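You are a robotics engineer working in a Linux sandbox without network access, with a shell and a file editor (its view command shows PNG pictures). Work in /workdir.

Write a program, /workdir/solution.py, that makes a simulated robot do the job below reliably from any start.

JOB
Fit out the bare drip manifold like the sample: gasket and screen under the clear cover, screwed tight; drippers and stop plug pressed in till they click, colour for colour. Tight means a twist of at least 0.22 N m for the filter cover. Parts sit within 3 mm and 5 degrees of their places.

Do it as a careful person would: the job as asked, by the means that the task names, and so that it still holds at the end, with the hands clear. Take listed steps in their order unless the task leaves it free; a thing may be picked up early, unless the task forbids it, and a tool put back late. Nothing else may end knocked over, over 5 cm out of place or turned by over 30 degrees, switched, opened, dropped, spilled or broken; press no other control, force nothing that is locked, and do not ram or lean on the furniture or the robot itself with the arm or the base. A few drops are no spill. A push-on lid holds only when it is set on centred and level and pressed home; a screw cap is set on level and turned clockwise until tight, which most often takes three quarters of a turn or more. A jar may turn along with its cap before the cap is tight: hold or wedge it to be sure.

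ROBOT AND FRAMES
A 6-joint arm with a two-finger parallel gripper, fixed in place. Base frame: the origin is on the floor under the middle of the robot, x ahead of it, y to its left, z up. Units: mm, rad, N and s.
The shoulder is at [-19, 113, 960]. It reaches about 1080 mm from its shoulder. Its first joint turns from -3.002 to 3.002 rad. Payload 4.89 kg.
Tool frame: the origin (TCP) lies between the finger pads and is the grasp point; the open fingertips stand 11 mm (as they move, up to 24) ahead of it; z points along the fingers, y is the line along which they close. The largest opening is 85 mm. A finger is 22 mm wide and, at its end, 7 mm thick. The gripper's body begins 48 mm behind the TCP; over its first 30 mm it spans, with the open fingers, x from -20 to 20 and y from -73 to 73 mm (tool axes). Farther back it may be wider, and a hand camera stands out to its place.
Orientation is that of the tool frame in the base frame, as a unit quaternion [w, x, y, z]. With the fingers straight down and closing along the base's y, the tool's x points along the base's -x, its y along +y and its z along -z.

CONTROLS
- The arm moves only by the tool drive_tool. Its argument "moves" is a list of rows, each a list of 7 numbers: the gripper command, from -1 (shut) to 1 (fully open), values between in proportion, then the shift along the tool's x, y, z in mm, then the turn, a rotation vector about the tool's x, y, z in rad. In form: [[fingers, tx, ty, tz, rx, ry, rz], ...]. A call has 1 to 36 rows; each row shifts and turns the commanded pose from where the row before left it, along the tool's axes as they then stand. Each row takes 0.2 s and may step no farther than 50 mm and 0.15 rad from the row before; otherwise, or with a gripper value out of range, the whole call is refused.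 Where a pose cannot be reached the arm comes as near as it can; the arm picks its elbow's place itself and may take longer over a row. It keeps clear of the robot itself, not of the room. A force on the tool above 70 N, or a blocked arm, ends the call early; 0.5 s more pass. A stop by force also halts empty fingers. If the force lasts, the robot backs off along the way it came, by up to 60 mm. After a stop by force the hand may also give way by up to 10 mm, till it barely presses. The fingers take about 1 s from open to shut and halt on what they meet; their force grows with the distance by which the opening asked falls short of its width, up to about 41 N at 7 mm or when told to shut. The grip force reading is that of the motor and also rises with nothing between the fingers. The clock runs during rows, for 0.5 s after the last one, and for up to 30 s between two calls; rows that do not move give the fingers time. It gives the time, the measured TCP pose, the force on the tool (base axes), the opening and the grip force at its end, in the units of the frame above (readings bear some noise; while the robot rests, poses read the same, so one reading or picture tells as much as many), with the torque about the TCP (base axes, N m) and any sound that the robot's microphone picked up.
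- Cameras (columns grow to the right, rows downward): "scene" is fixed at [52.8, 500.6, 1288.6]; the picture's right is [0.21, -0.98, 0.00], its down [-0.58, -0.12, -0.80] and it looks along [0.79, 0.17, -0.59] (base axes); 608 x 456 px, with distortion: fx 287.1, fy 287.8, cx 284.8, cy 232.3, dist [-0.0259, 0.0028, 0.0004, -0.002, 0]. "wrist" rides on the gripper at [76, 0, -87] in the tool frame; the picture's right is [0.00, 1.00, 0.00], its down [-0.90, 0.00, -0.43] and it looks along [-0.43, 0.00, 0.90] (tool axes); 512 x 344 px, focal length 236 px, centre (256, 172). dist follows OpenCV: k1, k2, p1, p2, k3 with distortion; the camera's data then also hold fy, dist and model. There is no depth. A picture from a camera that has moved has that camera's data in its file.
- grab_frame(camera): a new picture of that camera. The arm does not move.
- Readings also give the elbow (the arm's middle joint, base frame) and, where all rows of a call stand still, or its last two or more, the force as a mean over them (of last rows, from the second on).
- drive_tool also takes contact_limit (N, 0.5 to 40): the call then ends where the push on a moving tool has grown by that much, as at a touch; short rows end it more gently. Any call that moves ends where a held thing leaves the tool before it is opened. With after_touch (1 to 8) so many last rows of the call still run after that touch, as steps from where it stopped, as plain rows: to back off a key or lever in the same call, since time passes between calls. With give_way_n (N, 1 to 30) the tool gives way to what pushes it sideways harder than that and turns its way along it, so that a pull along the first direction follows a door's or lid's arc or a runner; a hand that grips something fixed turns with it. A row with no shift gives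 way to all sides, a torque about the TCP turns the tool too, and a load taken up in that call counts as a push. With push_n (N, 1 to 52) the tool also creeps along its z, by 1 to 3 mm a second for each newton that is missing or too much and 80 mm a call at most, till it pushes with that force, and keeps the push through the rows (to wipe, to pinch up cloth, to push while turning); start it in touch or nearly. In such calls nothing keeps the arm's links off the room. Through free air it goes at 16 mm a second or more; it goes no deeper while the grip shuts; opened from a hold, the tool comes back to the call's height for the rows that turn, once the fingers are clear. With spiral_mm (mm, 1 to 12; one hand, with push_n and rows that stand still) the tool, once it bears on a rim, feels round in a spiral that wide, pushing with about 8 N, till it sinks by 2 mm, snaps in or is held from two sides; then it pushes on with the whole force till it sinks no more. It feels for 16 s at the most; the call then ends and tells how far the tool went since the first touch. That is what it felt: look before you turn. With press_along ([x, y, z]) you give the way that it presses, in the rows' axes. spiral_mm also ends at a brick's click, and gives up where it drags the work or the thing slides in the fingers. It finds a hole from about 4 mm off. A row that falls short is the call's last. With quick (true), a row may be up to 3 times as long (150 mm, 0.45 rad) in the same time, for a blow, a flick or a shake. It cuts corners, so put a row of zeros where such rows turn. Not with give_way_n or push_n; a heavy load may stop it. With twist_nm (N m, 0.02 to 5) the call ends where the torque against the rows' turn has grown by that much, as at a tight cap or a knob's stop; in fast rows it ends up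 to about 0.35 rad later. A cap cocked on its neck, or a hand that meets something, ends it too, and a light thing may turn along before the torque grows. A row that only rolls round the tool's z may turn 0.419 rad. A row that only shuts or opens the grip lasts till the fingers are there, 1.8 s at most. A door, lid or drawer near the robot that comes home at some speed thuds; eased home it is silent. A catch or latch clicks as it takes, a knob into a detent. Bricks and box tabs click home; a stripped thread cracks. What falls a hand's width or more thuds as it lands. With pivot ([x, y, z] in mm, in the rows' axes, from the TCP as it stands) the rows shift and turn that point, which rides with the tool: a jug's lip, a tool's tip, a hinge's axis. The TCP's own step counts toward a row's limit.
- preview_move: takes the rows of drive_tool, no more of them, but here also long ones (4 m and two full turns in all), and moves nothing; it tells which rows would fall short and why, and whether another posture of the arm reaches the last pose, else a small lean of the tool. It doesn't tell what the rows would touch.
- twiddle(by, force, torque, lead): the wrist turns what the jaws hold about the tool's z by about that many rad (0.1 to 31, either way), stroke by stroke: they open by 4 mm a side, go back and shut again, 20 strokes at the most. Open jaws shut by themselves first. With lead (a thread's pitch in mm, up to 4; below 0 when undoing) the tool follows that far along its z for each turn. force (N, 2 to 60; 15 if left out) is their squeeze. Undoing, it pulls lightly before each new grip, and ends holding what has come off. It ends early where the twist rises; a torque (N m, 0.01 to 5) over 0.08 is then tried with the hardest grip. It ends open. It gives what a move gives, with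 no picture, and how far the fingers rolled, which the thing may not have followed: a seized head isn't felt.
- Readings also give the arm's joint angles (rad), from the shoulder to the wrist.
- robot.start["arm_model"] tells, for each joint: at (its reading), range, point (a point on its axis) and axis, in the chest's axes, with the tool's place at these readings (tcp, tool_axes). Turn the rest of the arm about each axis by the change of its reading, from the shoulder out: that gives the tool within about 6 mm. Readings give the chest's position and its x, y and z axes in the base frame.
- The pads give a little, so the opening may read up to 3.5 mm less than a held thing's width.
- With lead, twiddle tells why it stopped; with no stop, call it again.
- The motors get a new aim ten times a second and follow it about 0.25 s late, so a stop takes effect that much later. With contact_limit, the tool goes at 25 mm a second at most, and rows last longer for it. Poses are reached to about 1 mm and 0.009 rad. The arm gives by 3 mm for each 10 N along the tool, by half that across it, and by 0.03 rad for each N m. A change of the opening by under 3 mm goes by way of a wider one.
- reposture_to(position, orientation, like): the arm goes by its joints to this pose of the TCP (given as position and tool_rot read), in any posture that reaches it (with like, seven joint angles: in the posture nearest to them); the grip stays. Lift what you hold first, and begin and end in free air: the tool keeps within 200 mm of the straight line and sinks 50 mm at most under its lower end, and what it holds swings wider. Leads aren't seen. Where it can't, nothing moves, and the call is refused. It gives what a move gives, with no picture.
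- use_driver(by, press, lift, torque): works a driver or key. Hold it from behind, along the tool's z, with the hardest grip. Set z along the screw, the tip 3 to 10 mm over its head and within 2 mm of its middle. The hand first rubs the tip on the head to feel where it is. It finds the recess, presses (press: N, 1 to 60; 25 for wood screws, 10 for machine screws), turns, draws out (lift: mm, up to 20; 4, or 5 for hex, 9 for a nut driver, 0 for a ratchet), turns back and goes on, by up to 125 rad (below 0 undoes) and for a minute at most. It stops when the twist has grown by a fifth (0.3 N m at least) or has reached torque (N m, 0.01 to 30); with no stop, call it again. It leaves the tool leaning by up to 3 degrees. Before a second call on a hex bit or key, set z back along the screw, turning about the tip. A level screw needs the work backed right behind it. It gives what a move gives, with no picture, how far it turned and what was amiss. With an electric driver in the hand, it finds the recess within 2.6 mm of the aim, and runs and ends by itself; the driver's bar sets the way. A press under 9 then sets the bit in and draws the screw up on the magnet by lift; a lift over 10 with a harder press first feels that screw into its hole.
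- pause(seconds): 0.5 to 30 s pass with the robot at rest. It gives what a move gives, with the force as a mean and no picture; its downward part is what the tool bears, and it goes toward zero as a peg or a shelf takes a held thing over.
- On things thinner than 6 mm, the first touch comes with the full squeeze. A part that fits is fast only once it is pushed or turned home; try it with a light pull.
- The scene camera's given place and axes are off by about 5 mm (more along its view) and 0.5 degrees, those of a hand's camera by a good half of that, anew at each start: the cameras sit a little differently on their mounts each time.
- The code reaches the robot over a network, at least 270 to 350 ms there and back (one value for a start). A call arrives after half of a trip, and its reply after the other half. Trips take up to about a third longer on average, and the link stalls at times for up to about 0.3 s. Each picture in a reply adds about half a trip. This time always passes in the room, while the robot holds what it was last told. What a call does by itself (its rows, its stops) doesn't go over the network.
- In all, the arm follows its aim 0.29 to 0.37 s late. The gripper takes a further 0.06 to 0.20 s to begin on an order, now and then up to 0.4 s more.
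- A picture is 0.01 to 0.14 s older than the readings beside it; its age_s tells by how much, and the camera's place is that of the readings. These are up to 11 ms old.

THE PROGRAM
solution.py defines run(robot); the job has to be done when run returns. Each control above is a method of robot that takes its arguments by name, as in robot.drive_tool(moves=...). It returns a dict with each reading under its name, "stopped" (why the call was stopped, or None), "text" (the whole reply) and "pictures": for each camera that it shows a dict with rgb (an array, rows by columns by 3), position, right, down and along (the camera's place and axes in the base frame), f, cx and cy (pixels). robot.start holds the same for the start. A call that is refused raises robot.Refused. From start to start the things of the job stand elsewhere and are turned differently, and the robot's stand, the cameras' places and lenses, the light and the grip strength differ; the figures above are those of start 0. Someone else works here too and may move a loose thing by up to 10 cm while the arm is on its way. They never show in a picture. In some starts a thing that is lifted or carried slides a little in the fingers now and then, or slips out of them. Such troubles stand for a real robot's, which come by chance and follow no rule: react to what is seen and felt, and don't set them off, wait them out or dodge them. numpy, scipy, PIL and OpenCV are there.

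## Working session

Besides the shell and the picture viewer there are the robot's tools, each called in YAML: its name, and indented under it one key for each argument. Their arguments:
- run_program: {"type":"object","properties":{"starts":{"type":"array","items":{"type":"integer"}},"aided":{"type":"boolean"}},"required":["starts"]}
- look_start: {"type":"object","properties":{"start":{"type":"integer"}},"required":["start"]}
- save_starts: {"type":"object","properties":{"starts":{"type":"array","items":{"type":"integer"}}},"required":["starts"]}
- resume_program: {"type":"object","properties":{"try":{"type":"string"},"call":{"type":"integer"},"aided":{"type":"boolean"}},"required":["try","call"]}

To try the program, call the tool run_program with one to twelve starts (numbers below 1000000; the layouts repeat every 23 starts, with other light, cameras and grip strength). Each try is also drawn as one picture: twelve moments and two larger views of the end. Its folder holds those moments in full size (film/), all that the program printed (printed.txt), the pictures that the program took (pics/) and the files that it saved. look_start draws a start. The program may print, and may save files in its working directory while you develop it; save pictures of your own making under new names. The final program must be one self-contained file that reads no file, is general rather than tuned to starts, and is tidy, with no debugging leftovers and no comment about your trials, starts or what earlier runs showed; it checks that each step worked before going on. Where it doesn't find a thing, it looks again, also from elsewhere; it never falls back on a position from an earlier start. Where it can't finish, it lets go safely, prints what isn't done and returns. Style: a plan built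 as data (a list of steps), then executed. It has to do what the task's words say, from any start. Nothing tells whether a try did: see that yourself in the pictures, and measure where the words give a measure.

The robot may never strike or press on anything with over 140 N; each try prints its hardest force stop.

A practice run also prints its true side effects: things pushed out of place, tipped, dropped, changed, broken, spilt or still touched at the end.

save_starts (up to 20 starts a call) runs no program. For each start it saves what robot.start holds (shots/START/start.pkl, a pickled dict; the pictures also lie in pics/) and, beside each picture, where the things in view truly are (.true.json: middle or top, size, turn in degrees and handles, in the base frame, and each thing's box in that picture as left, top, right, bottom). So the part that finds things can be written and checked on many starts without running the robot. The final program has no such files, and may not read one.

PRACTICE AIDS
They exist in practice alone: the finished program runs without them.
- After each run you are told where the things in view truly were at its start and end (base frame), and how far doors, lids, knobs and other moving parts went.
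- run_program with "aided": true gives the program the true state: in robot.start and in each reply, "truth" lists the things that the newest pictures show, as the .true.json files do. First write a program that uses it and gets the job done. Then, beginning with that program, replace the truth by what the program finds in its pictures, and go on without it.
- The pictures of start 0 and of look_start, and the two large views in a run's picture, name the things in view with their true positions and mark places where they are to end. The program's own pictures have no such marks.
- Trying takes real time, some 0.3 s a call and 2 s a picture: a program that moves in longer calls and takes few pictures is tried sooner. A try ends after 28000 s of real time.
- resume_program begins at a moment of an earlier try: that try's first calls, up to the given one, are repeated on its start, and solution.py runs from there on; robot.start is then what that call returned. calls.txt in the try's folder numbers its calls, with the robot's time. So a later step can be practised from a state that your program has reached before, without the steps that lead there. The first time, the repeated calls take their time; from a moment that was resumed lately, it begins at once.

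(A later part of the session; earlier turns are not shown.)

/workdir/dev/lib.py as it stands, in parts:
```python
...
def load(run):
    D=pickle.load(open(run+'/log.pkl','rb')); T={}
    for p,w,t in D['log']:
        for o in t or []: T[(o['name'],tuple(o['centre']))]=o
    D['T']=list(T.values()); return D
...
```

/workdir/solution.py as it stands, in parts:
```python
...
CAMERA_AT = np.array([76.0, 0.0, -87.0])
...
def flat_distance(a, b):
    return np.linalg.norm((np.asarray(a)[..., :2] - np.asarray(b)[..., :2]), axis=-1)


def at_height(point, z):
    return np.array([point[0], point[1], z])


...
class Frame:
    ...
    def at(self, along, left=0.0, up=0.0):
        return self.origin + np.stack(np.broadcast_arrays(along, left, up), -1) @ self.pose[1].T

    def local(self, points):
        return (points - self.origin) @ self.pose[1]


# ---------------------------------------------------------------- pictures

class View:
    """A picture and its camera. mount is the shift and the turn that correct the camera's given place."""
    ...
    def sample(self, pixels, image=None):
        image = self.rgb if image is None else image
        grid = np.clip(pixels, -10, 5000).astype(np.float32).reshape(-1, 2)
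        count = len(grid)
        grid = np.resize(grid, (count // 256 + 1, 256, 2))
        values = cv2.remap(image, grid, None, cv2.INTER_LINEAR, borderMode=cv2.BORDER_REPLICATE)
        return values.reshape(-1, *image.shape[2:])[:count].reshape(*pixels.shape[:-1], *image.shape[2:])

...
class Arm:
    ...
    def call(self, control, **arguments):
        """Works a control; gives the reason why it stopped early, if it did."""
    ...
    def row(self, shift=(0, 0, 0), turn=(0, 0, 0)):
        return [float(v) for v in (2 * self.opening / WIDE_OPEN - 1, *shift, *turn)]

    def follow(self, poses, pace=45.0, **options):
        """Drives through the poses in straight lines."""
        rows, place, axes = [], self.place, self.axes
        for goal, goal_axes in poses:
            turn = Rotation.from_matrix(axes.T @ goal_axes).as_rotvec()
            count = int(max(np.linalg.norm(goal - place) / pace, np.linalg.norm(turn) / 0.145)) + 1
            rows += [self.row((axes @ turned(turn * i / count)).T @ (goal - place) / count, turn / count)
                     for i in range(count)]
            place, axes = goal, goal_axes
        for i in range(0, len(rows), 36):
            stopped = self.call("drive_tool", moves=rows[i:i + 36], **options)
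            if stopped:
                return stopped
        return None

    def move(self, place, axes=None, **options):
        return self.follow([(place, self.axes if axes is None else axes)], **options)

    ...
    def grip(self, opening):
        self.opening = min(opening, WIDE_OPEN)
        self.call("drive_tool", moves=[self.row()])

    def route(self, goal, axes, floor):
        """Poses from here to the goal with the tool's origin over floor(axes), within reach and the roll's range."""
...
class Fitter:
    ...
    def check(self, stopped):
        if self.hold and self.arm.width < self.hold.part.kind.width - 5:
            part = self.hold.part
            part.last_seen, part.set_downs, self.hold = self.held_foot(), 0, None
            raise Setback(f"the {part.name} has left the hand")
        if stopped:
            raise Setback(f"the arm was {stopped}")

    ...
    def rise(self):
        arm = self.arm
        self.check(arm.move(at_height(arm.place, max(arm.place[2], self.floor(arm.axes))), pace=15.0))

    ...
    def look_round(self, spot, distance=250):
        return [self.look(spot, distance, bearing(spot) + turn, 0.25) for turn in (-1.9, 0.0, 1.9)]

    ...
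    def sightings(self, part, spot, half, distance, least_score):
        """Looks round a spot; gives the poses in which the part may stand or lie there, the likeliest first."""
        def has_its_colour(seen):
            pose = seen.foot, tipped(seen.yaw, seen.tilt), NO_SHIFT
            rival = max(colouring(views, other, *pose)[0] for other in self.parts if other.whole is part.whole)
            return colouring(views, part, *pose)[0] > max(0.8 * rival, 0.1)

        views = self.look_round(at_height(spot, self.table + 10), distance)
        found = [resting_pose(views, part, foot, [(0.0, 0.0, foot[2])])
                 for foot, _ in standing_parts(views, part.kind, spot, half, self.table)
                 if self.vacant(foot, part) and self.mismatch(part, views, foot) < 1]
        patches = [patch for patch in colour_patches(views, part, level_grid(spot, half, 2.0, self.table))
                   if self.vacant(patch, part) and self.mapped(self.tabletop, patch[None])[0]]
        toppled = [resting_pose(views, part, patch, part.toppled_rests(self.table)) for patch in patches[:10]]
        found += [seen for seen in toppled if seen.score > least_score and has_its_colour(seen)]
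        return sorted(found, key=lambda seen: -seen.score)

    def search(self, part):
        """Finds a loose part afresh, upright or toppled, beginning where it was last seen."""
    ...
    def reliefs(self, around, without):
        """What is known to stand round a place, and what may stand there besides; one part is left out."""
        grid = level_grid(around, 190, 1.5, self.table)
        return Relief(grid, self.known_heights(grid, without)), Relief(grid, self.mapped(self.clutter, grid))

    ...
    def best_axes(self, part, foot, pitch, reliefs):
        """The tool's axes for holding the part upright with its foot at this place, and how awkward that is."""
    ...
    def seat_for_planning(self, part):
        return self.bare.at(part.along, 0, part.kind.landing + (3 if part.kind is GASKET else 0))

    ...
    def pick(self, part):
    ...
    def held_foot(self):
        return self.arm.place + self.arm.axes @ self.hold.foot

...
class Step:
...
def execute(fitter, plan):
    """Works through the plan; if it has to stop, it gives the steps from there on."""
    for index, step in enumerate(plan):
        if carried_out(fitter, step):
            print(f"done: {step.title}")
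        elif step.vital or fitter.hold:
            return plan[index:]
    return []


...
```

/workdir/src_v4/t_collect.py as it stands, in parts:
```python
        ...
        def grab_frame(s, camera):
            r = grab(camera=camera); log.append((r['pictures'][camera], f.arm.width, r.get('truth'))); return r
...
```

```bash
cd /workdir && python - <<'E'
import pickle,numpy as np
L=pickle.load(open('runs/031_start144/log.pkl','rb'))
seen=set()
for e in L:
    if e[0]=='call':
        for t in e[3].get('truth') or []:
            k=(t['name'],tuple(np.round(t.get('size',[0]))))
            if k not in seen and t['name'].split()[-1] in('plug','dripper','screen','cover','gasket'):
                seen.add(k); print(t)
E
sed -n 30,60p dev/slips.py; python dev/slips.py 2>&1 | tail -25
```

```text
{'name': 'gasket', 'centre': [241.0, 453.0, 754.0], 'size': [51.0, 51.0, 4.0], 'yaw': -91.0, 'tilt': 0, 'foot_top_z': [752.0, 756.0]}
{'name': 'filter screen', 'centre': [206.0, 760.0, 769.0], 'size': [21.0, 21.0, 58.0], 'yaw': -136.0, 'tilt': 0, 'foot_top_z': [740.0, 798.0]}
{'name': 'filter cover', 'centre': [219.0, 620.0, 770.0], 'size': [49.0, 49.0, 60.0], 'yaw': 60.0, 'tilt': 0, 'foot_top_z': [740.0, 800.0]}
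{'name': 'dripper', 'centre': [277.0, 601.0, 758.0], 'size': [16.0, 16.0, 36.0], 'yaw': -172.0, 'tilt': 0, 'foot_top_z': [740.0, 776.0]}
{'name': 'stop plug', 'centre': [502.0, 453.0, 756.0], 'size': [16.0, 16.0, 24.0], 'yaw': -90.0, 'tilt': 0, 'foot_top_z': [744.0, 768.0]}
                for c in C[n+2:n+40]:
                    new=[t for t in c[3].get('truth') or [] if t['name']==tp['name'] and np.linalg.norm(old-t['centre'],axis=1).min()>6]
                    if new: went='went %.0f z%.0f'%(flat_distance(new[0]['centre'],r['position']),new[0]['centre'][2]-740); break
            print(went,run.split('/')[-1],'#%d'%n,name[:18].replace('dripper of ',''),stack[-1:],'dt %.0f-%.0f'%(prev['t']-t0,r['t']-t0),'from',B.local(np.array(prev['position'])),'to',B.local(np.array(r['position'])),'rows',len(e[2]['moves']),'pitch %.0f'%np.degrees(yaw_and_pitch(A)[1]),heard)
            secs+=r['t']-t0; t0=None
        if not shut and t0 is not None: secs+=r['t']-t0; t0=None
        prev=r
print(holds,secs)
went 54 z12 022_start67 #59 stop plug ['set_down'] dt 4-16 from [251.  32. 149.] to [374. -13. 151.] rows 29 pitch -10 thud
went 93 z8 022_start67 #329 port 5 ['pick'] dt 2-4 from [316. -72.  43.] to [316. -73. 135.] rows 7 pitch -30 
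went 16 z119 022_start67 #345 port 2 ['set_down'] dt 18-19 from [323. -78.  38.] to [323. -78.  38.] rows 3 pitch 60 
went 21 z8 022_start67 #381 port 2 ['set_down'] dt 5-12 from [316. -73. 138.] to [311. -69. 142.] rows 23 pitch -17 thud
 023_start85 #309 stop plug ['pick'] dt 2-4 from [154. -82.  57.] to [155. -82. 124.] rows 7 pitch 0 
went 35 z30 024_start68 #168 cover ['set_down'] dt 5-15 from [-95.  98. 170.] to [411. -17. 181.] rows 13 pitch -0 
went 2 z38 024_start81 #319 port 6 ['pick'] dt 2-4 from [104. -77.  57.] to [105. -77. 149.] rows 7 pitch 0 thud
went 39 z8 024_start82 #919 stop plug ['set_down'] dt 17-21 from [323.  56. 133.] to [322.  56.  65.] rows 20 pitch 60 
went 79 z8 026_start104 #170 port 7 ['set_down'] dt 4-16 from [317.   4. 138.] to [319.   2. 144.] rows 23 pitch -14 thud
went 19 z18 026_start105 #202 port 7 ['set_down'] dt 16-18 from [279. 112. 141.] to [279. 112. 117.] rows 19 pitch 60 thud
went 44 z8 026_start105 #399 port 1 ['set_down'] dt 5-11 from [316.  97. 140.] to [285. 111. 145.] rows 18 pitch -4 thud
went 52 z8 026_start109 #321 port 6 ['set_down'] dt 4-13 from [297.  58. 134.] to [300.  47. 140.] rows 27 pitch -0 thud
went 65 z8 026_start114 #265 port 6 ['set_down'] dt 4-13 from [345.  45. 137.] to [356.   8. 138.] rows 12 pitch -0 thud
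went 108 z8 026_start114 #375 port 6 ['insert'] dt 4-7 from [371.  37. 151.] to [174.   2. 150.] rows 5 pitch 5 thud
went 136 z12 026_start114 #764 stop plug ['set_down'] dt 4-13 from [366.  35. 138.] to [348.  30. 144.] rows 25 pitch -6 thud
went 26 z8 027_start103 #410 port 1 ['set_down'] dt 4-12 from [-147.   81.  139.] to [-134.   64.  145.] rows 23 pitch -8 thud
went 1 z131 027_start103 #519 port 1 ['pick'] dt 2-4 from [-121.   44.   52.] to [-121.   45.  149.] rows 7 pitch 0 
went 67 z24 027_start106 #135 cover ['set_down'] dt 13-14 from [-147.   74.  145.] to [-147.   74.  145.] rows 19 pitch 60 
went 63 z42 027_start112 #452 cover ['look_at_manifold'] dt 339-346 from [ 90.  17. 170.] to [124. -16. 177.] rows 28 pitch 4 
 029_start149 #190 port 6 ['pick'] dt 2-4 from [104. -74.  58.] to [105. -75. 151.] rows 7 pitch 5 thud, thud
went 572 z-732 031_start144 #340 port 1 ['insert'] dt 13-15 from [ 57.  -1. 148.] to [ 57.  -2. 129.] rows 13 pitch 0 thud
858 22804.000000000033
```

```bash
cd /workdir && cat > src/t_drops.py <<'E'


import pickle as _pk
_known, _drops = set(), []
_NAMES = {'gasket': 'gasket', 'screen': 'filter screen', 'cover': 'filter cover', 'stop': 'stop plug', 'dripper': 'dripper'}
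_picture = Fitter.picture


def picture(self):
    arm = self.arm
    self.check(arm.call("drive_tool", moves=[arm.row()]))
    reply = self.robot.grab_frame(camera="wrist")
    view = View({**reply["pictures"]["wrist"], "position": arm.place + arm.axes @ CAMERA_AT}, self.mount, arm.width)
    view.truth = reply.get('truth') or []
    view.raw = ({**reply["pictures"]["wrist"], "position": arm.place + arm.axes @ CAMERA_AT}, self.mount, arm.width)
    _known.update((t['name'], tuple(t['centre'])) for t in view.truth)
    return view


Fitter.picture = picture


def let_fall(f, part, rng):
    f.pick(part)
    arm = f.arm
    seat = f.seat_for_planning(part)
    axes, _ = f.best_axes(part, seat, f.hold.pitch, f.reliefs(seat, part))
    poses = arm.route(seat - axes @ f.hold.foot, axes, f.floor)
    where = rng.choice(['rise', 'way', 'seat'], p=[0.15, 0.45, 0.4])
    if where == 'way':
        arm.follow(poses[:max(1, int(rng.uniform(0.4, 1.0) * len(poses)))])
    elif where == 'seat':
        arm.follow(poses)
        low = f.bare.at(part.along, 0, part.kind.entry + 10) - axes @ f.hold.foot
        arm.move(arm.place + rng.uniform(0, 1) ** 2 * (low - arm.place) + np.r_[rng.normal(0, 1.5, 2), 0], pace=10.)
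    part.last_seen = f.held_foot()
    opening = f.hold.opening
    f.hold = None
    arm.grip(opening); arm.call('pause', seconds=1.5)
    f.rise()
    return where


def drop_and_look(f, part, rng):
    old = set(_known)
    where = let_fall(f, part, rng)
    name = _NAMES[part.name.split()[0]]
    old |= {k for k in _known if k[1][2] > f.table + 90}
    far = f.look_round(at_height(part.last_seen, f.table + 10), 290)
    def fresh(t): return t['name'] == name and all(n != name or np.linalg.norm(np.subtract(c, t['centre'])) > 1.8 for n, c in old)
    new = [t for v in far for t in v.truth if fresh(t)]
    T = min(new, key=lambda t: flat_distance(t['centre'], part.last_seen)) if new else None
    near = f.look_round(at_height(T['centre'], f.table + 10), 200) if T and T['centre'][2] > f.table - 5 else []
    print('DROP', part.name, where, np.round(f.bare.local(part.last_seen)), T and (np.round(f.bare.local(np.array(T['centre']))), T['tilt']))
    state = {k: v for k, v in vars(f).items() if k in ('mount', 'table', 'tabletop', 'clutter')}
    state.update(bare=(f.bare.origin, f.bare.yaw), sample=(f.sample.origin, f.sample.yaw), blocks=[((b.origin, b.yaw), s) for b, s in f.blocks],
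                 grid_centre=f.grid[192, 192], parts=[dict(name=p.name, shade=p.shade, foot=p.foot, fitted=p.fitted, along=p.along, last_seen=p.last_seen) for p in f.parts])
    _drops.append(dict(name=part.name, where=where, truth=T, far=[v.raw for v in far], near=[v.raw for v in near], state=state, all=[t for v in far + near for t in v.truth]))
    _pk.dump(_drops, open('drops.pkl', 'wb'))


_assembly = assembly


def assembly(parts):
    rng = np.random.default_rng(int(abs(parts[0].foot[0]) * 1000 + abs(parts[0].foot[1]) * 10))
    first = rng.choice([0, 1, 2, 3], p=[0.3, 0.2, 0.2, 0.3])
    plan = []
    for i, part in enumerate(parts):
        if i < first or (i > 3 and rng.random() < 0.15):
            plan.append(Step('fit ' + part.name, Fitter.fit, (part,), attempts=2, vital=False))
        else:
            plan.append(Step('drop ' + part.name, lambda f, p: (p.foot is not None or f.search(p), drop_and_look(f, p, rng)), (part,), attempts=2, vital=False))
    return plan
E
cat src/p?_*.py src/t_drops.py > solution.py && python -m py_compile solution.py && sed -i 's/print(f"done: {step.title}")/pass/' solution.py && echo ok
```

```text
ok
```

run_program:
  starts: [23,24,25,26,27,28,29,30,31,32,33,34]
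  aided: true

```text
start 23: the program ran to its end; ended at 785 s after 370 calls; force stops 0; side effects: none; picture: runs/033_start23/film.png
truly, at the start (base frame, mm): bare drip manifold middle [415.0, 662.0, 764.0], turned 93.0 degrees; gasket middle [476.0, 470.0, 754.0], turned 5.0 degrees; filter screen middle [388.0, 476.0, 769.0], turned -101.0 degrees; filter cover middle [319.0, 505.0, 770.0], turned -18.0 degrees; dripper middle [485.0, 876.0, 758.0], turned 33.0 degrees; stop plug middle [317.0, 843.0, 752.0], turned -55.0 degrees; dripper middle [497.0, 572.0, 762.0], turned 0.0 degrees; dripper middle [497.0, 644.0, 762.0], turned 0.0 degrees; dripper middle [497.0, 716.0, 762.0], turned 0.0 degrees; dripper middle [538.0, 705.0, 758.0], turned -70.0 degrees; mouldy soil block middle [230.0, 540.0, 761.0], turned 20.0 degrees; sample drip manifold middle [305.0, 680.0, 789.0], turned 90.0 degrees; plastic plant pot middle [90.0, 490.0, 785.0], turned 0.0 degrees; vermiculite cup middle [100.0, 630.0, 783.0], turned 0.0 degrees; gasket rest middle [476.0, 470.0, 746.0], turned 95.0 degrees; dripper holder middle [497.0, 680.0, 747.0], turned 90.0 degrees
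truly, at the end (base frame, mm): bare drip manifold middle [415.0, 662.0, 764.0], turned 93.0 degrees; gasket middle [422.0, 572.0, 776.0], turned 9.0 degrees; filter screen middle [433.0, 575.0, 808.0], turned -133.0 degrees; filter cover middle [443.0, 579.0, 812.0], turned -7.0 degrees; dripper middle [497.0, 680.0, 762.0], turned 0.0 degrees; dripper middle [419.0, 653.0, 782.0], turned -161.0 degrees; stop plug middle [362.0, 778.0, 752.0], turned -46.0 degrees; dripper middle [415.0, 724.0, 782.0], turned -6.0 degrees; dripper middle [466.0, 731.0, 756.0], turned 115.0 degrees; dripper middle [538.0, 705.0, 758.0], turned -72.0 degrees; sample drip manifold middle [305.0, 680.0, 789.0], turned 90.0 degrees; dripper holder middle [497.0, 680.0, 747.0], turned 90.0 degrees; seed dish middle [80.0, 790.0, 753.0], turned 0.0 degrees; mouldy soil block middle [230.0, 540.0, 761.0], turned 20.0 degrees; vermiculite cup middle [100.0, 630.0, 783.0], turned 0.0 degrees; gasket rest middle [476.0, 470.0, 746.0], turned 95.0 degrees
DROP cover seat [  1.  -3. 105.] (array([  8., -18.,  73.]), 25)
DROP dripper of port 7 rise [ 127. -122.  112.] None
DROP dripper of port 6 way [152. -55. 112.] (array([156., -51.,  16.]), 96)
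setback: drop dripper of port 4: the fingers met something beside the dripper of port 4
DROP dripper of port 4 way [ 46. -49. 113.] (array([ 21., -46.,   8.]), 91)
setback: fit dripper of port 2: the seat of the dripper of port 2 is not where it was
DROP dripper of port 1 rise [102. -79. 113.] (array([81.,  0., 42.]), 0)
DROP stop plug way [208.  50. 113.] (array([208.,  51.,  12.]), 0)
not fitted: the cover
not fitted: the dripper of port 7
not fitted: the dripper of port 6
not fitted: the dripper of port 4
not fitted: the dripper of port 1
not fitted: the stop plug
the manifold is fitted out

start 24: the program ran to its end; ended at 749 s after 348 calls; force stops 0; side effects: drip yellow on the floor; picture: runs/033_start24/film.png
truly, at the start (base frame, mm): bare drip manifold middle [293.0, 770.0, 764.0], turned 48.0 degrees; gasket middle [183.0, 568.0, 754.0], turned -47.0 degrees; filter screen middle [114.0, 615.0, 769.0], turned 12.0 degrees; filter cover middle [63.0, 660.0, 770.0], turned -101.0 degrees; dripper middle [337.0, 695.0, 762.0], turned -45.0 degrees; dripper middle [453.0, 910.0, 758.0], turned 147.0 degrees; stop plug middle [388.0, 746.0, 756.0], turned -45.0 degrees; dripper middle [357.0, 655.0, 758.0], turned -86.0 degrees; dripper middle [312.0, 670.0, 762.0], turned -45.0 degrees; dripper middle [363.0, 721.0, 762.0], turned -45.0 degrees; dripper middle [255.0, 557.0, 758.0], turned -73.0 degrees; plastic plant pot middle [-85.0, 849.0, 785.0], turned -45.0 degrees
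truly, at the end (base frame, mm): bare drip manifold middle [293.0, 770.0, 764.0], turned 47.0 degrees; gasket middle [234.0, 702.0, 776.0], turned -18.0 degrees; filter screen middle [234.0, 701.0, 803.0], turned -22.0 degrees; filter cover middle [234.0, 701.0, 814.0], turned -98.0 degrees; dripper middle [331.0, 728.0, 748.0], turned 141.0 degrees; dripper middle [268.0, 735.0, 782.0], turned -27.0 degrees; stop plug middle [304.0, 778.0, 776.0], turned -39.0 degrees; dripper middle [355.0, 768.0, 748.0], turned 112.0 degrees; dripper middle [378.0, 785.0, 748.0], turned -78.0 degrees; dripper middle [255.0, 557.0, 758.0], turned -83.0 degrees; dripper holder middle [337.0, 695.0, 747.0], turned 45.0 degrees; sample drip manifold middle [202.0, 831.0, 789.0], turned 45.0 degrees; mouldy soil block middle [49.0, 785.0, 761.0], turned -25.0 degrees; seed dish middle [120.0, 1068.0, 753.0], turned -45.0 degrees; plastic plant pot middle [-85.0, 849.0, 785.0], turned -45.0 degrees
DROP cover seat [ 1. -2. 97.] (array([-0.,  0., 74.]), 0)
DROP dripper of port 7 rise [ -94. -112.  111.] None
DROP dripper of port 6 way [127. -56. 112.] (array([128., -56.,  18.]), 0)
DROP dripper of port 5 way [123. -19. 111.] (array([149., -53.,  10.]), 70)
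DROP dripper of port 4 way [111. -29. 112.] (array([130., -46.,   8.]), 91)
DROP dripper of port 2 way [ 93.   1. 110.] (array([46., -2., 42.]), 90)
DROP dripper of port 1 seat [57. -2. 96.] (array([ 85., -54.,   8.]), 91)
not fitted: the cover
not fitted: the dripper of port 7
not fitted: the dripper of port 6
not fitted: the dripper of port 5
not fitted: the dripper of port 4
not fitted: the dripper of port 2
not fitted: the dripper of port 1
the manifold is fitted out

start 25: the program ran to its end; ended at 762 s after 349 calls; force stops 0; side effects: none; picture: runs/033_start25/film.png
truly, at the start (base frame, mm): bare drip manifold middle [140.0, 825.0, 764.0], turned 46.0 degrees; gasket middle [45.0, 652.0, 754.0], turned -41.0 degrees; filter screen middle [12.0, 725.0, 769.0], turned 167.0 degrees; filter cover middle [-25.0, 759.0, 770.0], turned -45.0 degrees; dripper middle [209.0, 721.0, 758.0], turned 134.0 degrees; dripper middle [302.0, 982.0, 758.0], turned -99.0 degrees; stop plug middle [247.0, 817.0, 756.0], turned -45.0 degrees; dripper middle [-55.0, 799.0, 758.0], turned -25.0 degrees; dripper middle [308.0, 924.0, 758.0], turned -94.0 degrees; dripper middle [256.0, 767.0, 758.0], turned 116.0 degrees; dripper middle [120.0, 634.0, 758.0], turned -42.0 degrees; gasket rest middle [45.0, 652.0, 746.0], turned 49.0 degrees
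truly, at the end (base frame, mm): bare drip manifold middle [140.0, 824.0, 764.0], turned 46.0 degrees; gasket middle [80.0, 756.0, 776.0], turned -54.0 degrees; filter screen middle [80.0, 757.0, 803.0], turned 89.0 degrees; filter cover middle [80.0, 757.0, 814.0], turned -87.0 degrees; dripper middle [119.0, 798.0, 782.0], turned -137.0 degrees; dripper middle [145.0, 903.0, 748.0], turned -179.0 degrees; stop plug middle [125.0, 736.0, 752.0], turned 104.0 degrees; dripper middle [85.0, 830.0, 748.0], turned 118.0 degrees; dripper middle [185.0, 867.0, 783.0], turned -132.0 degrees; dripper middle [187.0, 951.0, 748.0], turned 106.0 degrees; dripper middle [235.0, 843.0, 751.0], turned -80.0 degrees; gasket rest middle [45.0, 652.0, 746.0], turned 49.0 degrees; dripper holder middle [197.0, 767.0, 747.0], turned 45.0 degrees; sample drip manifold middle [60.0, 902.0, 789.0], turned 45.0 degrees; mouldy soil block middle [-92.0, 856.0, 761.0], turned -25.0 degrees; vermiculite cup middle [-120.0, 1011.0, 783.0], turned -45.0 degrees
DROP dripper of port 7 way [166. -12. 112.] (array([168., -52.,  11.]), 61)
DROP dripper of port 6 seat [178.   0. 111.] (array([213.,  57.,   8.]), 91)
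DROP dripper of port 5 seat [152.   1. 110.] (array([151.,   0.,  43.]), 0)
DROP dripper of port 4 way [ 20.  80. 112.] (array([55., 47.,  8.]), 91)
DROP dripper of port 2 way [112.   6. 114.] (array([111.,   9.,  52.]), 0)
DROP stop plug seat [105.   0.  64.] (array([ 16., -48.,  12.]), 180)
not fitted: the dripper of port 7
not fitted: the dripper of port 6
not fitted: the dripper of port 5
not fitted: the dripper of port 4
not fitted: the dripper of port 2
not fitted: the stop plug
the manifold is fitted out

start 26: the program ran to its end; ended at 793 s after 366 calls; force stops 0; side effects: none; picture: runs/033_start26/film.png
truly, at the start (base frame, mm): bare drip manifold middle [319.0, 797.0, 764.0], turned 48.0 degrees; gasket middle [229.0, 604.0, 754.0], turned -56.0 degrees; filter screen middle [47.0, 771.0, 769.0], turned -83.0 degrees; filter cover middle [110.0, 702.0, 770.0], turned -178.0 degrees; dripper middle [373.0, 727.0, 762.0], turned -47.0 degrees; dripper middle [520.0, 851.0, 758.0], turned -30.0 degrees; stop plug middle [425.0, 776.0, 756.0], turned -47.0 degrees; dripper middle [293.0, 653.0, 762.0], turned -47.0 degrees; dripper middle [392.0, 946.0, 758.0], turned -113.0 degrees; dripper middle [197.0, 697.0, 758.0], turned 84.0 degrees; dripper middle [320.0, 678.0, 762.0], turned -47.0 degrees
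truly, at the end (base frame, mm): bare drip manifold middle [319.0, 797.0, 764.0], turned 48.0 degrees; gasket middle [262.0, 728.0, 776.0], turned -50.0 degrees; filter screen middle [262.0, 729.0, 803.0], turned -84.0 degrees; filter cover middle [58.0, 768.0, 763.0], turned 93.0 degrees; dripper middle [317.0, 714.0, 748.0], turned -16.0 degrees; dripper middle [339.0, 734.0, 748.0], turned 148.0 degrees; stop plug middle [425.0, 775.0, 756.0], turned -41.0 degrees; dripper middle [327.0, 762.0, 770.0], turned -55.0 degrees; dripper middle [363.0, 842.0, 782.0], turned -155.0 degrees; dripper middle [272.0, 834.0, 748.0], turned -21.0 degrees; dripper middle [320.0, 677.0, 762.0], turned -46.0 degrees; dripper holder middle [373.0, 727.0, 747.0], turned 43.0 degrees; sample drip manifold middle [237.0, 866.0, 789.0], turned 45.0 degrees; gasket rest middle [229.0, 604.0, 746.0], turned 34.0 degrees; mouldy soil block middle [85.0, 821.0, 761.0], turned -25.0 degrees; vermiculite cup middle [57.0, 976.0, 783.0], turned -45.0 degrees
DROP cover way [-58.  53. 112.] (array([-107.,  178.,   23.]), 92)
DROP dripper of port 7 rise [  1. -78. 112.] None
setback: drop dripper of port 6: the dripper of port 6 is not where it was
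DROP dripper of port 6 way [153.  -5. 110.] (array([85., 63.,  8.]), 91)
DROP dripper of port 4 way [ 65. -28. 109.] (array([ 69., -27.,  30.]), 0)
DROP dripper of port 2 seat [ 80.  -0. 110.] (array([ 56., -55.,   8.]), 91)
DROP dripper of port 1 seat [58.  2. 98.] (array([ 27., -52.,   8.]), 91)
DROP stop plug rise [146. -89. 113.] None
not fitted: the cover
not fitted: the dripper of port 7
not fitted: the dripper of port 6
not fitted: the dripper of port 4
not fitted: the dripper of port 2
not fitted: the dripper of port 1
not fitted: the stop plug
the manifold is fitted out

start 27: the program ran to its end; ended at 767 s after 349 calls; force stops 0; side effects: drip pink on the floor; picture: runs/033_start27/film.png
truly, at the start (base frame, mm): bare drip manifold middle [609.0, 570.0, 764.0], turned -48.0 degrees; gasket middle [452.0, 687.0, 754.0], turned -142.0 degrees; filter screen middle [492.0, 746.0, 769.0], turned -164.0 degrees; filter cover middle [547.0, 789.0, 770.0], turned -20.0 degrees; stop plug middle [605.0, 460.0, 756.0], turned -135.0 degrees; dripper middle [477.0, 588.0, 762.0], turned -135.0 degrees; dripper middle [486.0, 518.0, 758.0], turned 114.0 degrees; dripper middle [669.0, 394.0, 758.0], turned -156.0 degrees; dripper middle [424.0, 601.0, 758.0], turned -7.0 degrees; gasket rest middle [452.0, 687.0, 746.0], turned -52.0 degrees; dripper holder middle [554.0, 511.0, 747.0], turned -45.0 degrees
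truly, at the end (base frame, mm): bare drip manifold middle [609.0, 570.0, 764.0], turned -48.0 degrees; gasket middle [426.0, 672.0, 748.0], turned -44.0 degrees; filter screen middle [476.0, 643.0, 750.0], turned 115.0 degrees; filter cover middle [507.0, 703.0, 763.0], turned 4.0 degrees; dripper middle [585.0, 600.0, 785.0], turned -153.0 degrees; dripper middle [600.0, 575.0, 783.0], turned -94.0 degrees; stop plug middle [604.0, 460.0, 756.0], turned -140.0 degrees; dripper middle [632.0, 539.0, 783.0], turned 65.0 degrees; dripper middle [466.0, 529.0, 748.0], turned 61.0 degrees; dripper middle [649.0, 516.0, 782.0], turned -151.0 degrees; dripper holder middle [554.0, 511.0, 747.0], turned -45.0 degrees; sample drip manifold middle [689.0, 647.0, 789.0], turned -45.0 degrees; gasket rest middle [452.0, 687.0, 746.0], turned -52.0 degrees; mouldy soil block middle [643.0, 799.0, 761.0], turned -115.0 degrees; vermiculite cup middle [799.0, 827.0, 783.0], turned -135.0 degrees
DROP gasket way [-69. -24. 114.] (array([-109.,  -66.,    8.]), 165)
DROP screen way [-50.  16. 112.] (array([-50.,  16.,  29.]), 0)
DROP cover way [-57.  23. 112.] (array([-78.,  15.,  23.]), 92)
DROP dripper of port 7 rise [ -56. -115.  113.] None
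DROP dripper of port 6 seat [179.  -1.  48.] (array([156.,  -3.,  42.]), 91)
DROP dripper of port 5 rise [  46. -124.  113.] (array([  25., -131.,    8.]), 91)
DROP dripper of port 4 seat [128.   1.  96.] (array([128.,  -0.,  43.]), 0)
DROP dripper of port 2 seat [ 79.  -1. 102.] (array([80., -0., 43.]), 0)
DROP dripper of port 1 seat [ 53.  -3. 100.] (array([51.,  5., 45.]), 29)
DROP stop plug rise [168. -73. 112.] None
not fitted: the gasket
not fitted: the screen
not fitted: the cover
not fitted: the dripper of port 7
not fitted: the dripper of port 6
not fitted: the dripper of port 5
not fitted: the dripper of port 4
not fitted: the dripper of port 2
not fitted: the dripper of port 1
not fitted: the stop plug
the manifold is fitted out

start 28: the program ran to its end; ended at 1015 s after 444 calls; force stops 0; side effects: drip purple on the floor; picture: runs/033_start28/film.png
truly, at the start (base frame, mm): bare drip manifold middle [210.0, 828.0, 764.0], turned 41.0 degrees; gasket middle [114.0, 644.0, 754.0], turned -48.0 degrees; filter screen middle [142.0, 586.0, 769.0], turned -2.0 degrees; filter cover middle [-6.0, 746.0, 770.0], turned -63.0 degrees; dripper middle [267.0, 766.0, 762.0], turned -45.0 degrees; dripper middle [391.0, 871.0, 758.0], turned -155.0 degrees; stop plug middle [324.0, 932.0, 752.0], turned 179.0 degrees; dripper middle [83.0, 734.0, 758.0], turned -65.0 degrees; dripper middle [241.0, 740.0, 762.0], turned -45.0 degrees; dripper middle [202.0, 643.0, 758.0], turned 151.0 degrees; dripper middle [216.0, 715.0, 762.0], turned -45.0 degrees; plastic plant pot middle [-156.0, 919.0, 785.0], turned -45.0 degrees
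truly, at the end (base frame, mm): bare drip manifold middle [210.0, 828.0, 764.0], turned 41.0 degrees; gasket middle [143.0, 767.0, 776.0], turned -66.0 degrees; filter screen middle [182.0, 622.0, 750.0], turned 179.0 degrees; filter cover middle [-50.0, 791.0, 764.0], turned -138.0 degrees; dripper middle [157.0, 840.0, 750.0], turned -162.0 degrees; dripper middle [174.0, 911.0, 760.0], turned -44.0 degrees; stop plug middle [223.0, 835.0, 776.0], turned -43.0 degrees; dripper middle [241.0, 850.0, 783.0], turned 176.0 degrees; dripper middle [258.0, 801.0, 748.0], turned 125.0 degrees; dripper middle [193.0, 750.0, 750.0], turned 15.0 degrees; dripper holder middle [267.0, 766.0, 747.0], turned 45.0 degrees; sample drip manifold middle [131.0, 902.0, 789.0], turned 45.0 degrees; gasket rest middle [113.0, 644.0, 746.0], turned 42.0 degrees; mouldy soil block middle [-23.0, 857.0, 761.0], turned -28.0 degrees; vermiculite cup middle [-49.0, 1011.0, 783.0], turned -45.0 degrees; seed dish middle [49.0, 1138.0, 753.0], turned -45.0 degrees
DROP screen way [-69. -82. 113.] (array([ -65., -135.,   10.]), 90)
DROP cover way [-63.  43. 113.] (array([-131.,  145.,   24.]), 93)
DROP dripper of port 7 rise [ 20. -88. 112.] (array([ 27., -44.,  10.]), 69)
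setback: fit dripper of port 6: the dripper of port 6 is not where it was
setback: fit dripper of port 6: the dripper of port 6 is nowhere to be seen
DROP dripper of port 5 way [126. -22. 114.] (array([109., -48.,   8.]), 91)
setback: drop dripper of port 4: the dripper of port 4 is not where it was
DROP dripper of port 4 seat [127.   1.  49.] (array([128.,   0.,  43.]), 0)
DROP dripper of port 2 seat [80. -1. 79.] (array([117.,  90.,  20.]), 91)
DROP dripper of port 1 seat [57. -0. 70.] (array([58., 47., 10.]), 117)
not fitted: the screen
not fitted: the cover
not fitted: the dripper of port 7
not fitted: the dripper of port 6
not fitted: the dripper of port 5
not fitted: the dripper of port 4
not fitted: the dripper of port 2
not fitted: the dripper of port 1
the manifold is fitted out

start 29: the program ran to its end; ended at 734 s after 362 calls; force stops 0; side effects: none; picture: runs/033_start29/film.png
truly, at the start (base frame, mm): bare drip manifold middle [432.0, 530.0, 764.0], turned 0.0 degrees; gasket middle [241.0, 453.0, 754.0], turned -91.0 degrees; filter screen middle [206.0, 760.0, 769.0], turned -136.0 degrees; filter cover middle [219.0, 620.0, 770.0], turned 60.0 degrees; dripper middle [277.0, 601.0, 758.0], turned -172.0 degrees; dripper middle [601.0, 441.0, 758.0], turned 53.0 degrees; stop plug middle [502.0, 453.0, 756.0], turned -90.0 degrees; dripper middle [322.0, 453.0, 762.0], turned -90.0 degrees; dripper middle [607.0, 558.0, 758.0], turned 119.0 degrees; dripper middle [351.0, 411.0, 758.0], turned -3.0 degrees; dripper middle [274.0, 555.0, 758.0], turned -167.0 degrees; mouldy soil block middle [290.0, 720.0, 761.0], turned -70.0 degrees; plastic plant pot middle [240.0, 860.0, 785.0], turned -90.0 degrees; gasket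 rest middle [241.0, 453.0, 746.0], turned -1.0 degrees
truly, at the end (base frame, mm): bare drip manifold middle [432.0, 529.0, 764.0], turned 0.0 degrees; gasket middle [343.0, 527.0, 776.0], turned -90.0 degrees; filter cover middle [342.0, 526.0, 814.0], turned 65.0 degrees; dripper middle [398.0, 526.0, 783.0], turned 1.0 degrees; dripper middle [425.0, 585.0, 748.0], turned 179.0 degrees; stop plug middle [427.0, 529.0, 782.0], turned -84.0 degrees; dripper middle [508.0, 525.0, 782.0], turned -88.0 degrees; dripper middle [621.0, 525.0, 748.0], turned 81.0 degrees; dripper middle [443.0, 482.0, 748.0], turned -84.0 degrees; dripper middle [512.0, 581.0, 748.0], turned -78.0 degrees; sample drip manifold middle [430.0, 645.0, 789.0], turned 0.0 degrees; dripper holder middle [430.0, 453.0, 747.0], turned 0.0 degrees; gasket rest middle [241.0, 453.0, 746.0], turned -1.0 degrees; mouldy soil block middle [290.0, 720.0, 761.0], turned -70.0 degrees; vermiculite cup middle [380.0, 850.0, 783.0], turned -90.0 degrees; plastic plant pot middle [240.0, 860.0, 785.0], turned -90.0 degrees
DROP dripper of port 7 way [162.  12. 113.] (array([169.,  57.,   8.]), 91)
DROP dripper of port 6 way [124. -31. 113.] (array([101., -43.,   8.]), 91)
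DROP dripper of port 5 way [188.  13. 112.] (array([279.,   2.,   8.]), 91)
DROP dripper of port 4 seat [126.   1.  74.] (array([166.,   1.,  42.]), 91)
DROP dripper of port 2 seat [78. -3. 98.] (array([82., 60.,  8.]), 91)
DROP dripper of port 1 seat [56.  1. 99.] (array([56.,  1., 43.]), 0)
DROP stop plug seat [105.   3.  86.] (array([85.,  4., 42.]), 91)
not fitted: the dripper of port 7
not fitted: the dripper of port 6
not fitted: the dripper of port 5
not fitted: the dripper of port 4
not fitted: the dripper of port 2
not fitted: the dripper of port 1
not fitted: the stop plug
the manifold is fitted out

start 30: the program ran to its end; ended at 1104 s after 462 calls; force stops 0; side effects: drip bowl on the floor; drip red on the floor; drip yellow on the floor; picture: runs/033_start30/film.png
truly, at the start (base frame, mm): bare drip manifold middle [535.0, 537.0, 764.0], turned -2.0 degrees; gasket middle [353.0, 461.0, 754.0], turned -81.0 degrees; filter screen middle [330.0, 537.0, 769.0], turned 115.0 degrees; filter cover middle [336.0, 632.0, 770.0], turned -107.0 degrees; dripper middle [760.0, 459.0, 758.0], turned 69.0 degrees; dripper middle [638.0, 453.0, 762.0], turned -90.0 degrees; stop plug middle [732.0, 535.0, 752.0], turned 14.0 degrees; dripper middle [430.0, 412.0, 758.0], turned 119.0 degrees; dripper middle [379.0, 561.0, 758.0], turned 71.0 degrees; dripper middle [693.0, 512.0, 758.0], turned -179.0 degrees; dripper middle [458.0, 453.0, 762.0], turned -90.0 degrees; gasket rest middle [353.0, 461.0, 746.0], turned 9.0 degrees; mouldy soil block middle [390.0, 720.0, 761.0], turned -70.0 degrees; dripper holder middle [530.0, 453.0, 747.0], turned 0.0 degrees; sample drip manifold middle [530.0, 645.0, 789.0], turned 0.0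 degrees; plastic plant pot middle [340.0, 860.0, 785.0], turned -90.0 degrees
truly, at the end (base frame, mm): bare drip manifold middle [535.0, 537.0, 764.0], turned -2.0 degrees; gasket middle [446.0, 538.0, 776.0], turned -63.0 degrees; filter screen middle [356.0, 521.0, 750.0], turned 72.0 degrees; filter cover middle [121.0, 535.0, 24.0], turned 153.0 degrees; dripper middle [507.0, 593.0, 749.0], turned -65.0 degrees; stop plug middle [549.0, 533.0, 776.0], turned -124.0 degrees; dripper middle [578.0, 487.0, 748.0], turned -98.0 degrees; dripper middle [592.0, 420.0, 748.0], turned -106.0 degrees; dripper holder middle [530.0, 453.0, 747.0], turned 0.0 degrees; sample drip manifold middle [530.0, 645.0, 789.0], turned 0.0 degrees; gasket rest middle [353.0, 461.0, 746.0], turned 9.0 degrees; mouldy soil block middle [390.0, 720.0, 761.0], turned -70.0 degrees; vermiculite cup middle [480.0, 850.0, 783.0], turned -90.0 degrees; seed dish middle [640.0, 870.0, 753.0], turned -90.0 degrees; plastic plant pot middle [340.0, 860.0, 785.0], turned -90.0 degrees
DROP screen way [-39.  -0. 111.] (array([-84.,   0.,  10.]), 90)
DROP cover way [-51.  48. 110.] (array([-323.,  -16., -716.]), 93)
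DROP dripper of port 7 rise [ 16. -84. 110.] (array([ 152., -112.,    8.]), 91)
DROP dripper of port 6 seat [172.   2. 103.] (array([425., -30.,   8.]), 91)
setback: drop dripper of port 5: the dripper of port 5 is not where it was
setback: drop dripper of port 5: the dripper of port 5 is nowhere to be seen
DROP dripper of port 4 way [116. -13. 112.] (array([135., -45.,   8.]), 91)
DROP dripper of port 2 way [109. -16. 112.] None
DROP dripper of port 1 seat [57. -3. 95.] (array([60., 58.,  9.]), 114)
setback: fit stop plug: the stop plug is not where it was
not fitted: the screen
not fitted: the cover
not fitted: the dripper of port 7
not fitted: the dripper of port 6
not fitted: the dripper of port 5
not fitted: the dripper of port 4
not fitted: the dripper of port 2
not fitted: the dripper of port 1
the manifold is fitted out

start 31: the program ran to its end; ended at 775 s after 356 calls; force stops 0; side effects: none; picture: runs/033_start31/film.png
truly, at the start (base frame, mm): bare drip manifold middle [310.0, 722.0, 764.0], turned 45.0 degrees; gasket middle [225.0, 536.0, 754.0], turned -45.0 degrees; filter screen middle [161.0, 614.0, 769.0], turned 29.0 degrees; filter cover middle [46.0, 686.0, 770.0], turned 146.0 degrees; dripper middle [354.0, 651.0, 762.0], turned -44.0 degrees; dripper middle [429.0, 728.0, 762.0], turned -44.0 degrees; stop plug middle [429.0, 911.0, 752.0], turned 100.0 degrees; dripper middle [279.0, 573.0, 762.0], turned -44.0 degrees; dripper middle [371.0, 599.0, 758.0], turned -38.0 degrees; dripper middle [462.0, 763.0, 758.0], turned -99.0 degrees; dripper middle [307.0, 536.0, 758.0], turned -32.0 degrees; gasket rest middle [225.0, 536.0, 746.0], turned 45.0 degrees; dripper holder middle [354.0, 651.0, 747.0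], turned 46.0 degrees
truly, at the end (base frame, mm): bare drip manifold middle [310.0, 722.0, 764.0], turned 45.0 degrees; gasket middle [249.0, 657.0, 776.0], turned -45.0 degrees; filter screen middle [160.0, 612.0, 769.0], turned 59.0 degrees; filter cover middle [249.0, 656.0, 814.0], turned -19.0 degrees; dripper middle [295.0, 691.0, 792.0], turned -114.0 degrees; dripper middle [353.0, 692.0, 748.0], turned -2.0 degrees; stop plug middle [322.0, 730.0, 776.0], turned -164.0 degrees; dripper middle [298.0, 632.0, 748.0], turned 108.0 degrees; dripper middle [356.0, 764.0, 783.0], turned -154.0 degrees; dripper middle [388.0, 797.0, 781.0], turned -35.0 degrees; dripper middle [408.0, 747.0, 756.0], turned -139.0 degrees; dripper holder middle [354.0, 650.0, 747.0], turned 46.0 degrees; sample drip manifold middle [237.0, 796.0, 789.0], turned 45.0 degrees; gasket rest middle [225.0, 536.0, 746.0], turned 45.0 degrees; mouldy soil block middle [85.0, 750.0, 761.0], turned -25.0 degrees; vermiculite cup middle [56.0, 905.0, 783.0], turned -45.0 degrees
DROP screen rise [-94.  32. 112.] (array([-94.,  31.,  29.]), 0)
DROP cover seat [-0. -0. 72.] (array([-0., -0., 74.]), 0)
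DROP dripper of port 7 way [175. -14. 112.] (array([175., -48.,  16.]), 86)
DROP dripper of port 6 seat [174.  -0. 103.] (array([198.,   1.,  41.]), 95)
DROP dripper of port 5 seat [152.   1. 109.] (array([152.,   1.,  43.]), 0)
DROP dripper of port 4 way [ 45. -40. 112.] (array([ 18., -52.,   8.]), 91)
DROP dripper of port 2 seat [ 78.  -0. 111.] (array([ 99., -48.,   8.]), 91)
DROP dripper of port 1 way [ 59.  -8. 112.] (array([57., -8., 52.]), 0)
not fitted: the screen
not fitted: the cover
not fitted: the dripper of port 7
not fitted: the dripper of port 6
not fitted: the dripper of port 5
not fitted: the dripper of port 4
not fitted: the dripper of port 2
not fitted: the dripper of port 1
the manifold is fitted out

start 32: the program ran to its end; ended at 826 s after 373 calls; force stops 0; side effects: drip bowl on the floor; drip red on the floor; drip blue on the floor; drip purple on the floor; picture: runs/033_start32/film.png
truly, at the start (base frame, mm): bare drip manifold middle [689.0, 507.0, 764.0], turned -47.0 degrees; gasket middle [490.0, 579.0, 754.0], turned -141.0 degrees; filter screen middle [522.0, 642.0, 769.0], turned 155.0 degrees; filter cover middle [617.0, 743.0, 770.0], turned -138.0 degrees; dripper middle [636.0, 408.0, 762.0], turned -138.0 degrees; dripper middle [806.0, 315.0, 758.0], turned -10.0 degrees; stop plug middle [857.0, 283.0, 752.0], turned -21.0 degrees; dripper middle [563.0, 488.0, 762.0], turned -138.0 degrees; dripper middle [756.0, 311.0, 758.0], turned 22.0 degrees; dripper middle [638.0, 669.0, 758.0], turned -86.0 degrees; dripper middle [571.0, 604.0, 758.0], turned 94.0 degrees; gasket rest middle [490.0, 579.0, 746.0], turned -51.0 degrees; dripper holder middle [636.0, 408.0, 747.0], turned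 -48.0 degrees
truly, at the end (base frame, mm): bare drip manifold middle [689.0, 507.0, 764.0], turned -47.0 degrees; gasket middle [487.0, 582.0, 754.0], turned -134.0 degrees; filter screen middle [559.0, 618.0, 750.0], turned 25.0 degrees; filter cover middle [433.0, 739.0, 24.0], turned 117.0 degrees; dripper middle [663.0, 529.0, 782.0], turned -120.0 degrees; stop plug middle [770.0, 493.0, 752.0], turned 16.0 degrees; dripper middle [663.0, 432.0, 748.0], turned -163.0 degrees; dripper middle [525.0, 597.0, 748.0], turned 69.0 degrees; sample drip manifold middle [760.0, 576.0, 789.0], turned -45.0 degrees; dripper holder middle [636.0, 408.0, 747.0], turned -48.0 degrees; mouldy soil block middle [714.0, 728.0, 761.0], turned -115.0 degrees; vermiculite cup middle [870.0, 757.0, 783.0], turned -135.0 degrees; gasket rest middle [490.0, 579.0, 746.0], turned -51.0 degrees; seed dish middle [997.0, 658.0, 753.0], turned -135.0 degrees; plastic plant pot middle [778.0, 863.0, 785.0], turned -135.0 degrees; plant label middle [1042.0, 808.0, 741.0], turned -132.0 degrees
DROP gasket rise [-100.  -93.  113.] (array([-104.,  -92.,   14.]), 0)
DROP screen way [-38.  -6. 112.] (array([-79.,  -5.,  10.]), 90)
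DROP cover way [-55.  51. 113.] (array([-255.,  -23., -716.]), 93)
setback: drop dripper of port 7: the dripper of port 7 is not where it was
setback: drop dripper of port 7: the fingers met something beside the dripper of port 7
setback: drop dripper of port 6: the dripper of port 6 is not where it was
setback: drop dripper of port 6: the dripper of port 6 is nowhere to be seen
DROP dripper of port 5 seat [154.   0.  67.] (array([126., -67.,   8.]), 91)
DROP dripper of port 4 seat [128.   0. 113.] (array([ 100.,  -80., -732.]), 91)
DROP dripper of port 2 way [209. -15. 114.] (array([ -45.,  169., -732.]), 91)
DROP stop plug seat [104.  -1. 109.] (array([155.,  53.,  12.]), 180)
not fitted: the gasket
not fitted: the screen
not fitted: the cover
not fitted: the dripper of port 7
not fitted: the dripper of port 6
not fitted: the dripper of port 5
not fitted: the dripper of port 4
not fitted: the dripper of port 2
not fitted: the stop plug
the manifold is fitted out

start 33: the program ran to its end; ended at 783 s after 373 calls; force stops 0; side effects: none; picture: runs/033_start33/film.png
truly, at the start (base frame, mm): bare drip manifold middle [239.0, 793.0, 764.0], turned 45.0 degrees; gasket middle [147.0, 591.0, 754.0], turned -40.0 degrees; filter screen middle [39.0, 760.0, 769.0], turned 62.0 degrees; filter cover middle [80.0, 646.0, 770.0], turned 114.0 degrees; dripper middle [117.0, 699.0, 758.0], turned -164.0 degrees; dripper middle [340.0, 929.0, 758.0], turned -1.0 degrees; stop plug middle [345.0, 779.0, 756.0], turned -38.0 degrees; dripper middle [233.0, 638.0, 762.0], turned -38.0 degrees; dripper middle [278.0, 694.0, 762.0], turned -38.0 degrees; dripper middle [488.0, 886.0, 758.0], turned -9.0 degrees; dripper middle [75.0, 738.0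, 758.0], turned 67.0 degrees
truly, at the end (base frame, mm): bare drip manifold middle [239.0, 792.0, 764.0], turned 45.0 degrees; gasket middle [179.0, 727.0, 776.0], turned 8.0 degrees; filter screen middle [179.0, 727.0, 803.0], turned -40.0 degrees; filter cover middle [178.0, 727.0, 814.0], turned 127.0 degrees; dripper middle [221.0, 834.0, 748.0], turned 102.0 degrees; stop plug middle [186.0, 803.0, 748.0], turned 97.0 degrees; dripper middle [234.0, 719.0, 748.0], turned -30.0 degrees; dripper middle [303.0, 777.0, 751.0], turned -7.0 degrees; dripper middle [302.0, 851.0, 782.0], turned -15.0 degrees; dripper middle [157.0, 790.0, 748.0], turned 148.0 degrees; sample drip manifold middle [166.0, 866.0, 789.0], turned 45.0 degrees; mouldy soil block middle [14.0, 820.0, 761.0], turned -25.0 degrees; dripper holder middle [300.0, 723.0, 747.0], turned 52.0 degrees; gasket rest middle [147.0, 591.0, 746.0], turned 50.0 degrees; vermiculite cup middle [-15.0, 976.0, 783.0], turned -45.0 degrees; plastic plant pot middle [-121.0, 884.0, 785.0], turned -45.0 degrees
DROP dripper of port 7 way [ 47.  60. 113.] (array([30., 60.,  8.]), 91)
DROP dripper of port 5 way [126. -23. 112.] (array([123., -53.,  11.]), 65)
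DROP dripper of port 4 way [ 68. -40. 113.] (array([ 33., -44.,   8.]), 91)
DROP dripper of port 2 way [ 67. -25. 111.] (array([117., -94.,  22.]), 91)
DROP dripper of port 1 way [ 27.  10. 112.] (array([107.,  46.,   8.]), 91)
DROP stop plug seat [106.   1.  71.] (array([59., 49.,  8.]), 91)
not fitted: the dripper of port 7
not fitted: the dripper of port 5
not fitted: the dripper of port 4
not fitted: the dripper of port 2
not fitted: the dripper of port 1
not fitted: the stop plug
the manifold is fitted out

start 34: the program ran to its end; ended at 793 s after 373 calls; force stops 0; side effects: drip red on the floor; picture: runs/033_start34/film.png
truly, at the start (base frame, mm): bare drip manifold middle [158.0, 837.0, 764.0], turned 45.0 degrees; gasket middle [39.0, 621.0, 754.0], turned -46.0 degrees; filter screen middle [139.0, 649.0, 769.0], turned -60.0 degrees; filter cover middle [-94.0, 743.0, 770.0], turned -45.0 degrees; dripper middle [229.0, 741.0, 758.0], turned -49.0 degrees; dripper middle [316.0, 858.0, 758.0], turned 136.0 degrees; stop plug middle [246.0, 817.0, 756.0], turned -45.0 degrees; dripper middle [119.0, 689.0, 762.0], turned -45.0 degrees; dripper middle [75.0, 671.0, 758.0], turned -51.0 degrees; dripper middle [221.0, 791.0, 762.0], turned -45.0 degrees; dripper middle [145.0, 715.0, 762.0], turned -45.0 degrees; gasket rest middle [39.0, 621.0, 746.0], turned 44.0 degrees; dripper holder middle [196.0, 766.0, 747.0], turned 45.0 degrees; sample drip manifold middle [60.0, 902.0, 789.0], turned 45.0 degrees; mouldy soil block middle [-92.0, 856.0, 761.0], turned -25.0 degrees
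truly, at the end (base frame, mm): bare drip manifold middle [158.0, 837.0, 764.0], turned 45.0 degrees; gasket middle [-3.0, 783.0, 749.0], turned 127.0 degrees; filter screen middle [97.0, 772.0, 803.0], turned -88.0 degrees; filter cover middle [57.0, 720.0, 763.0], turned 54.0 degrees; dripper middle [237.0, 753.0, 748.0], turned -37.0 degrees; stop plug middle [194.0, 801.0, 752.0], turned 18.0 degrees; dripper middle [182.0, 866.0, 782.0], turned -33.0 degrees; dripper middle [74.0, 671.0, 758.0], turned -23.0 degrees; dripper middle [210.0, 854.0, 760.0], turned 113.0 degrees; dripper middle [209.0, 822.0, 756.0], turned 33.0 degrees; dripper holder middle [196.0, 765.0, 747.0], turned 45.0 degrees; sample drip manifold middle [60.0, 902.0, 789.0], turned 45.0 degrees; gasket rest middle [39.0, 621.0, 746.0], turned 44.0 degrees; mouldy soil block middle [-92.0, 856.0, 761.0], turned -25.0 degrees; vermiculite cup middle [-121.0, 1011.0, 783.0], turned -45.0 degrees; seed dish middle [-22.0, 1138.0, 753.0], turned -45.0 degrees
DROP gasket way [-61. -23. 115.] (array([-62.,  77.,   9.]), 163)
DROP screen seat [ -2.   0. 100.] (array([ 1.,  1., 63.]), 0)
DROP cover way [-55.  51. 113.] (array([-66.,  -9.,  24.]), 93)
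DROP dripper of port 7 way [104. -36. 112.] (array([117., -45.,  16.]), 95)
DROP dripper of port 6 rise [102. -75. 113.] (array([104., -22.,  29.]), 160)
setback: drop dripper of port 5: the fingers met something beside the dripper of port 5
DROP dripper of port 5 rise [-87. -55. 111.] None
DROP dripper of port 4 way [ 94. -13. 113.] (array([127.,   7.,  42.]), 91)
DROP dripper of port 2 way [108. -16. 112.] None
DROP dripper of port 1 rise [  73. -117.  111.] (array([  86., -112.,    8.]), 91)
DROP stop plug way [115. -24. 111.] (array([ 90., -48.,  12.]), 180)
not fitted: the gasket
not fitted: the screen
not fitted: the cover
not fitted: the dripper of port 7
not fitted: the dripper of port 6
not fitted: the dripper of port 5
not fitted: the dripper of port 4
not fitted: the dripper of port 2
not fitted: the dripper of port 1
not fitted: the stop plug
the manifold is fitted out
```

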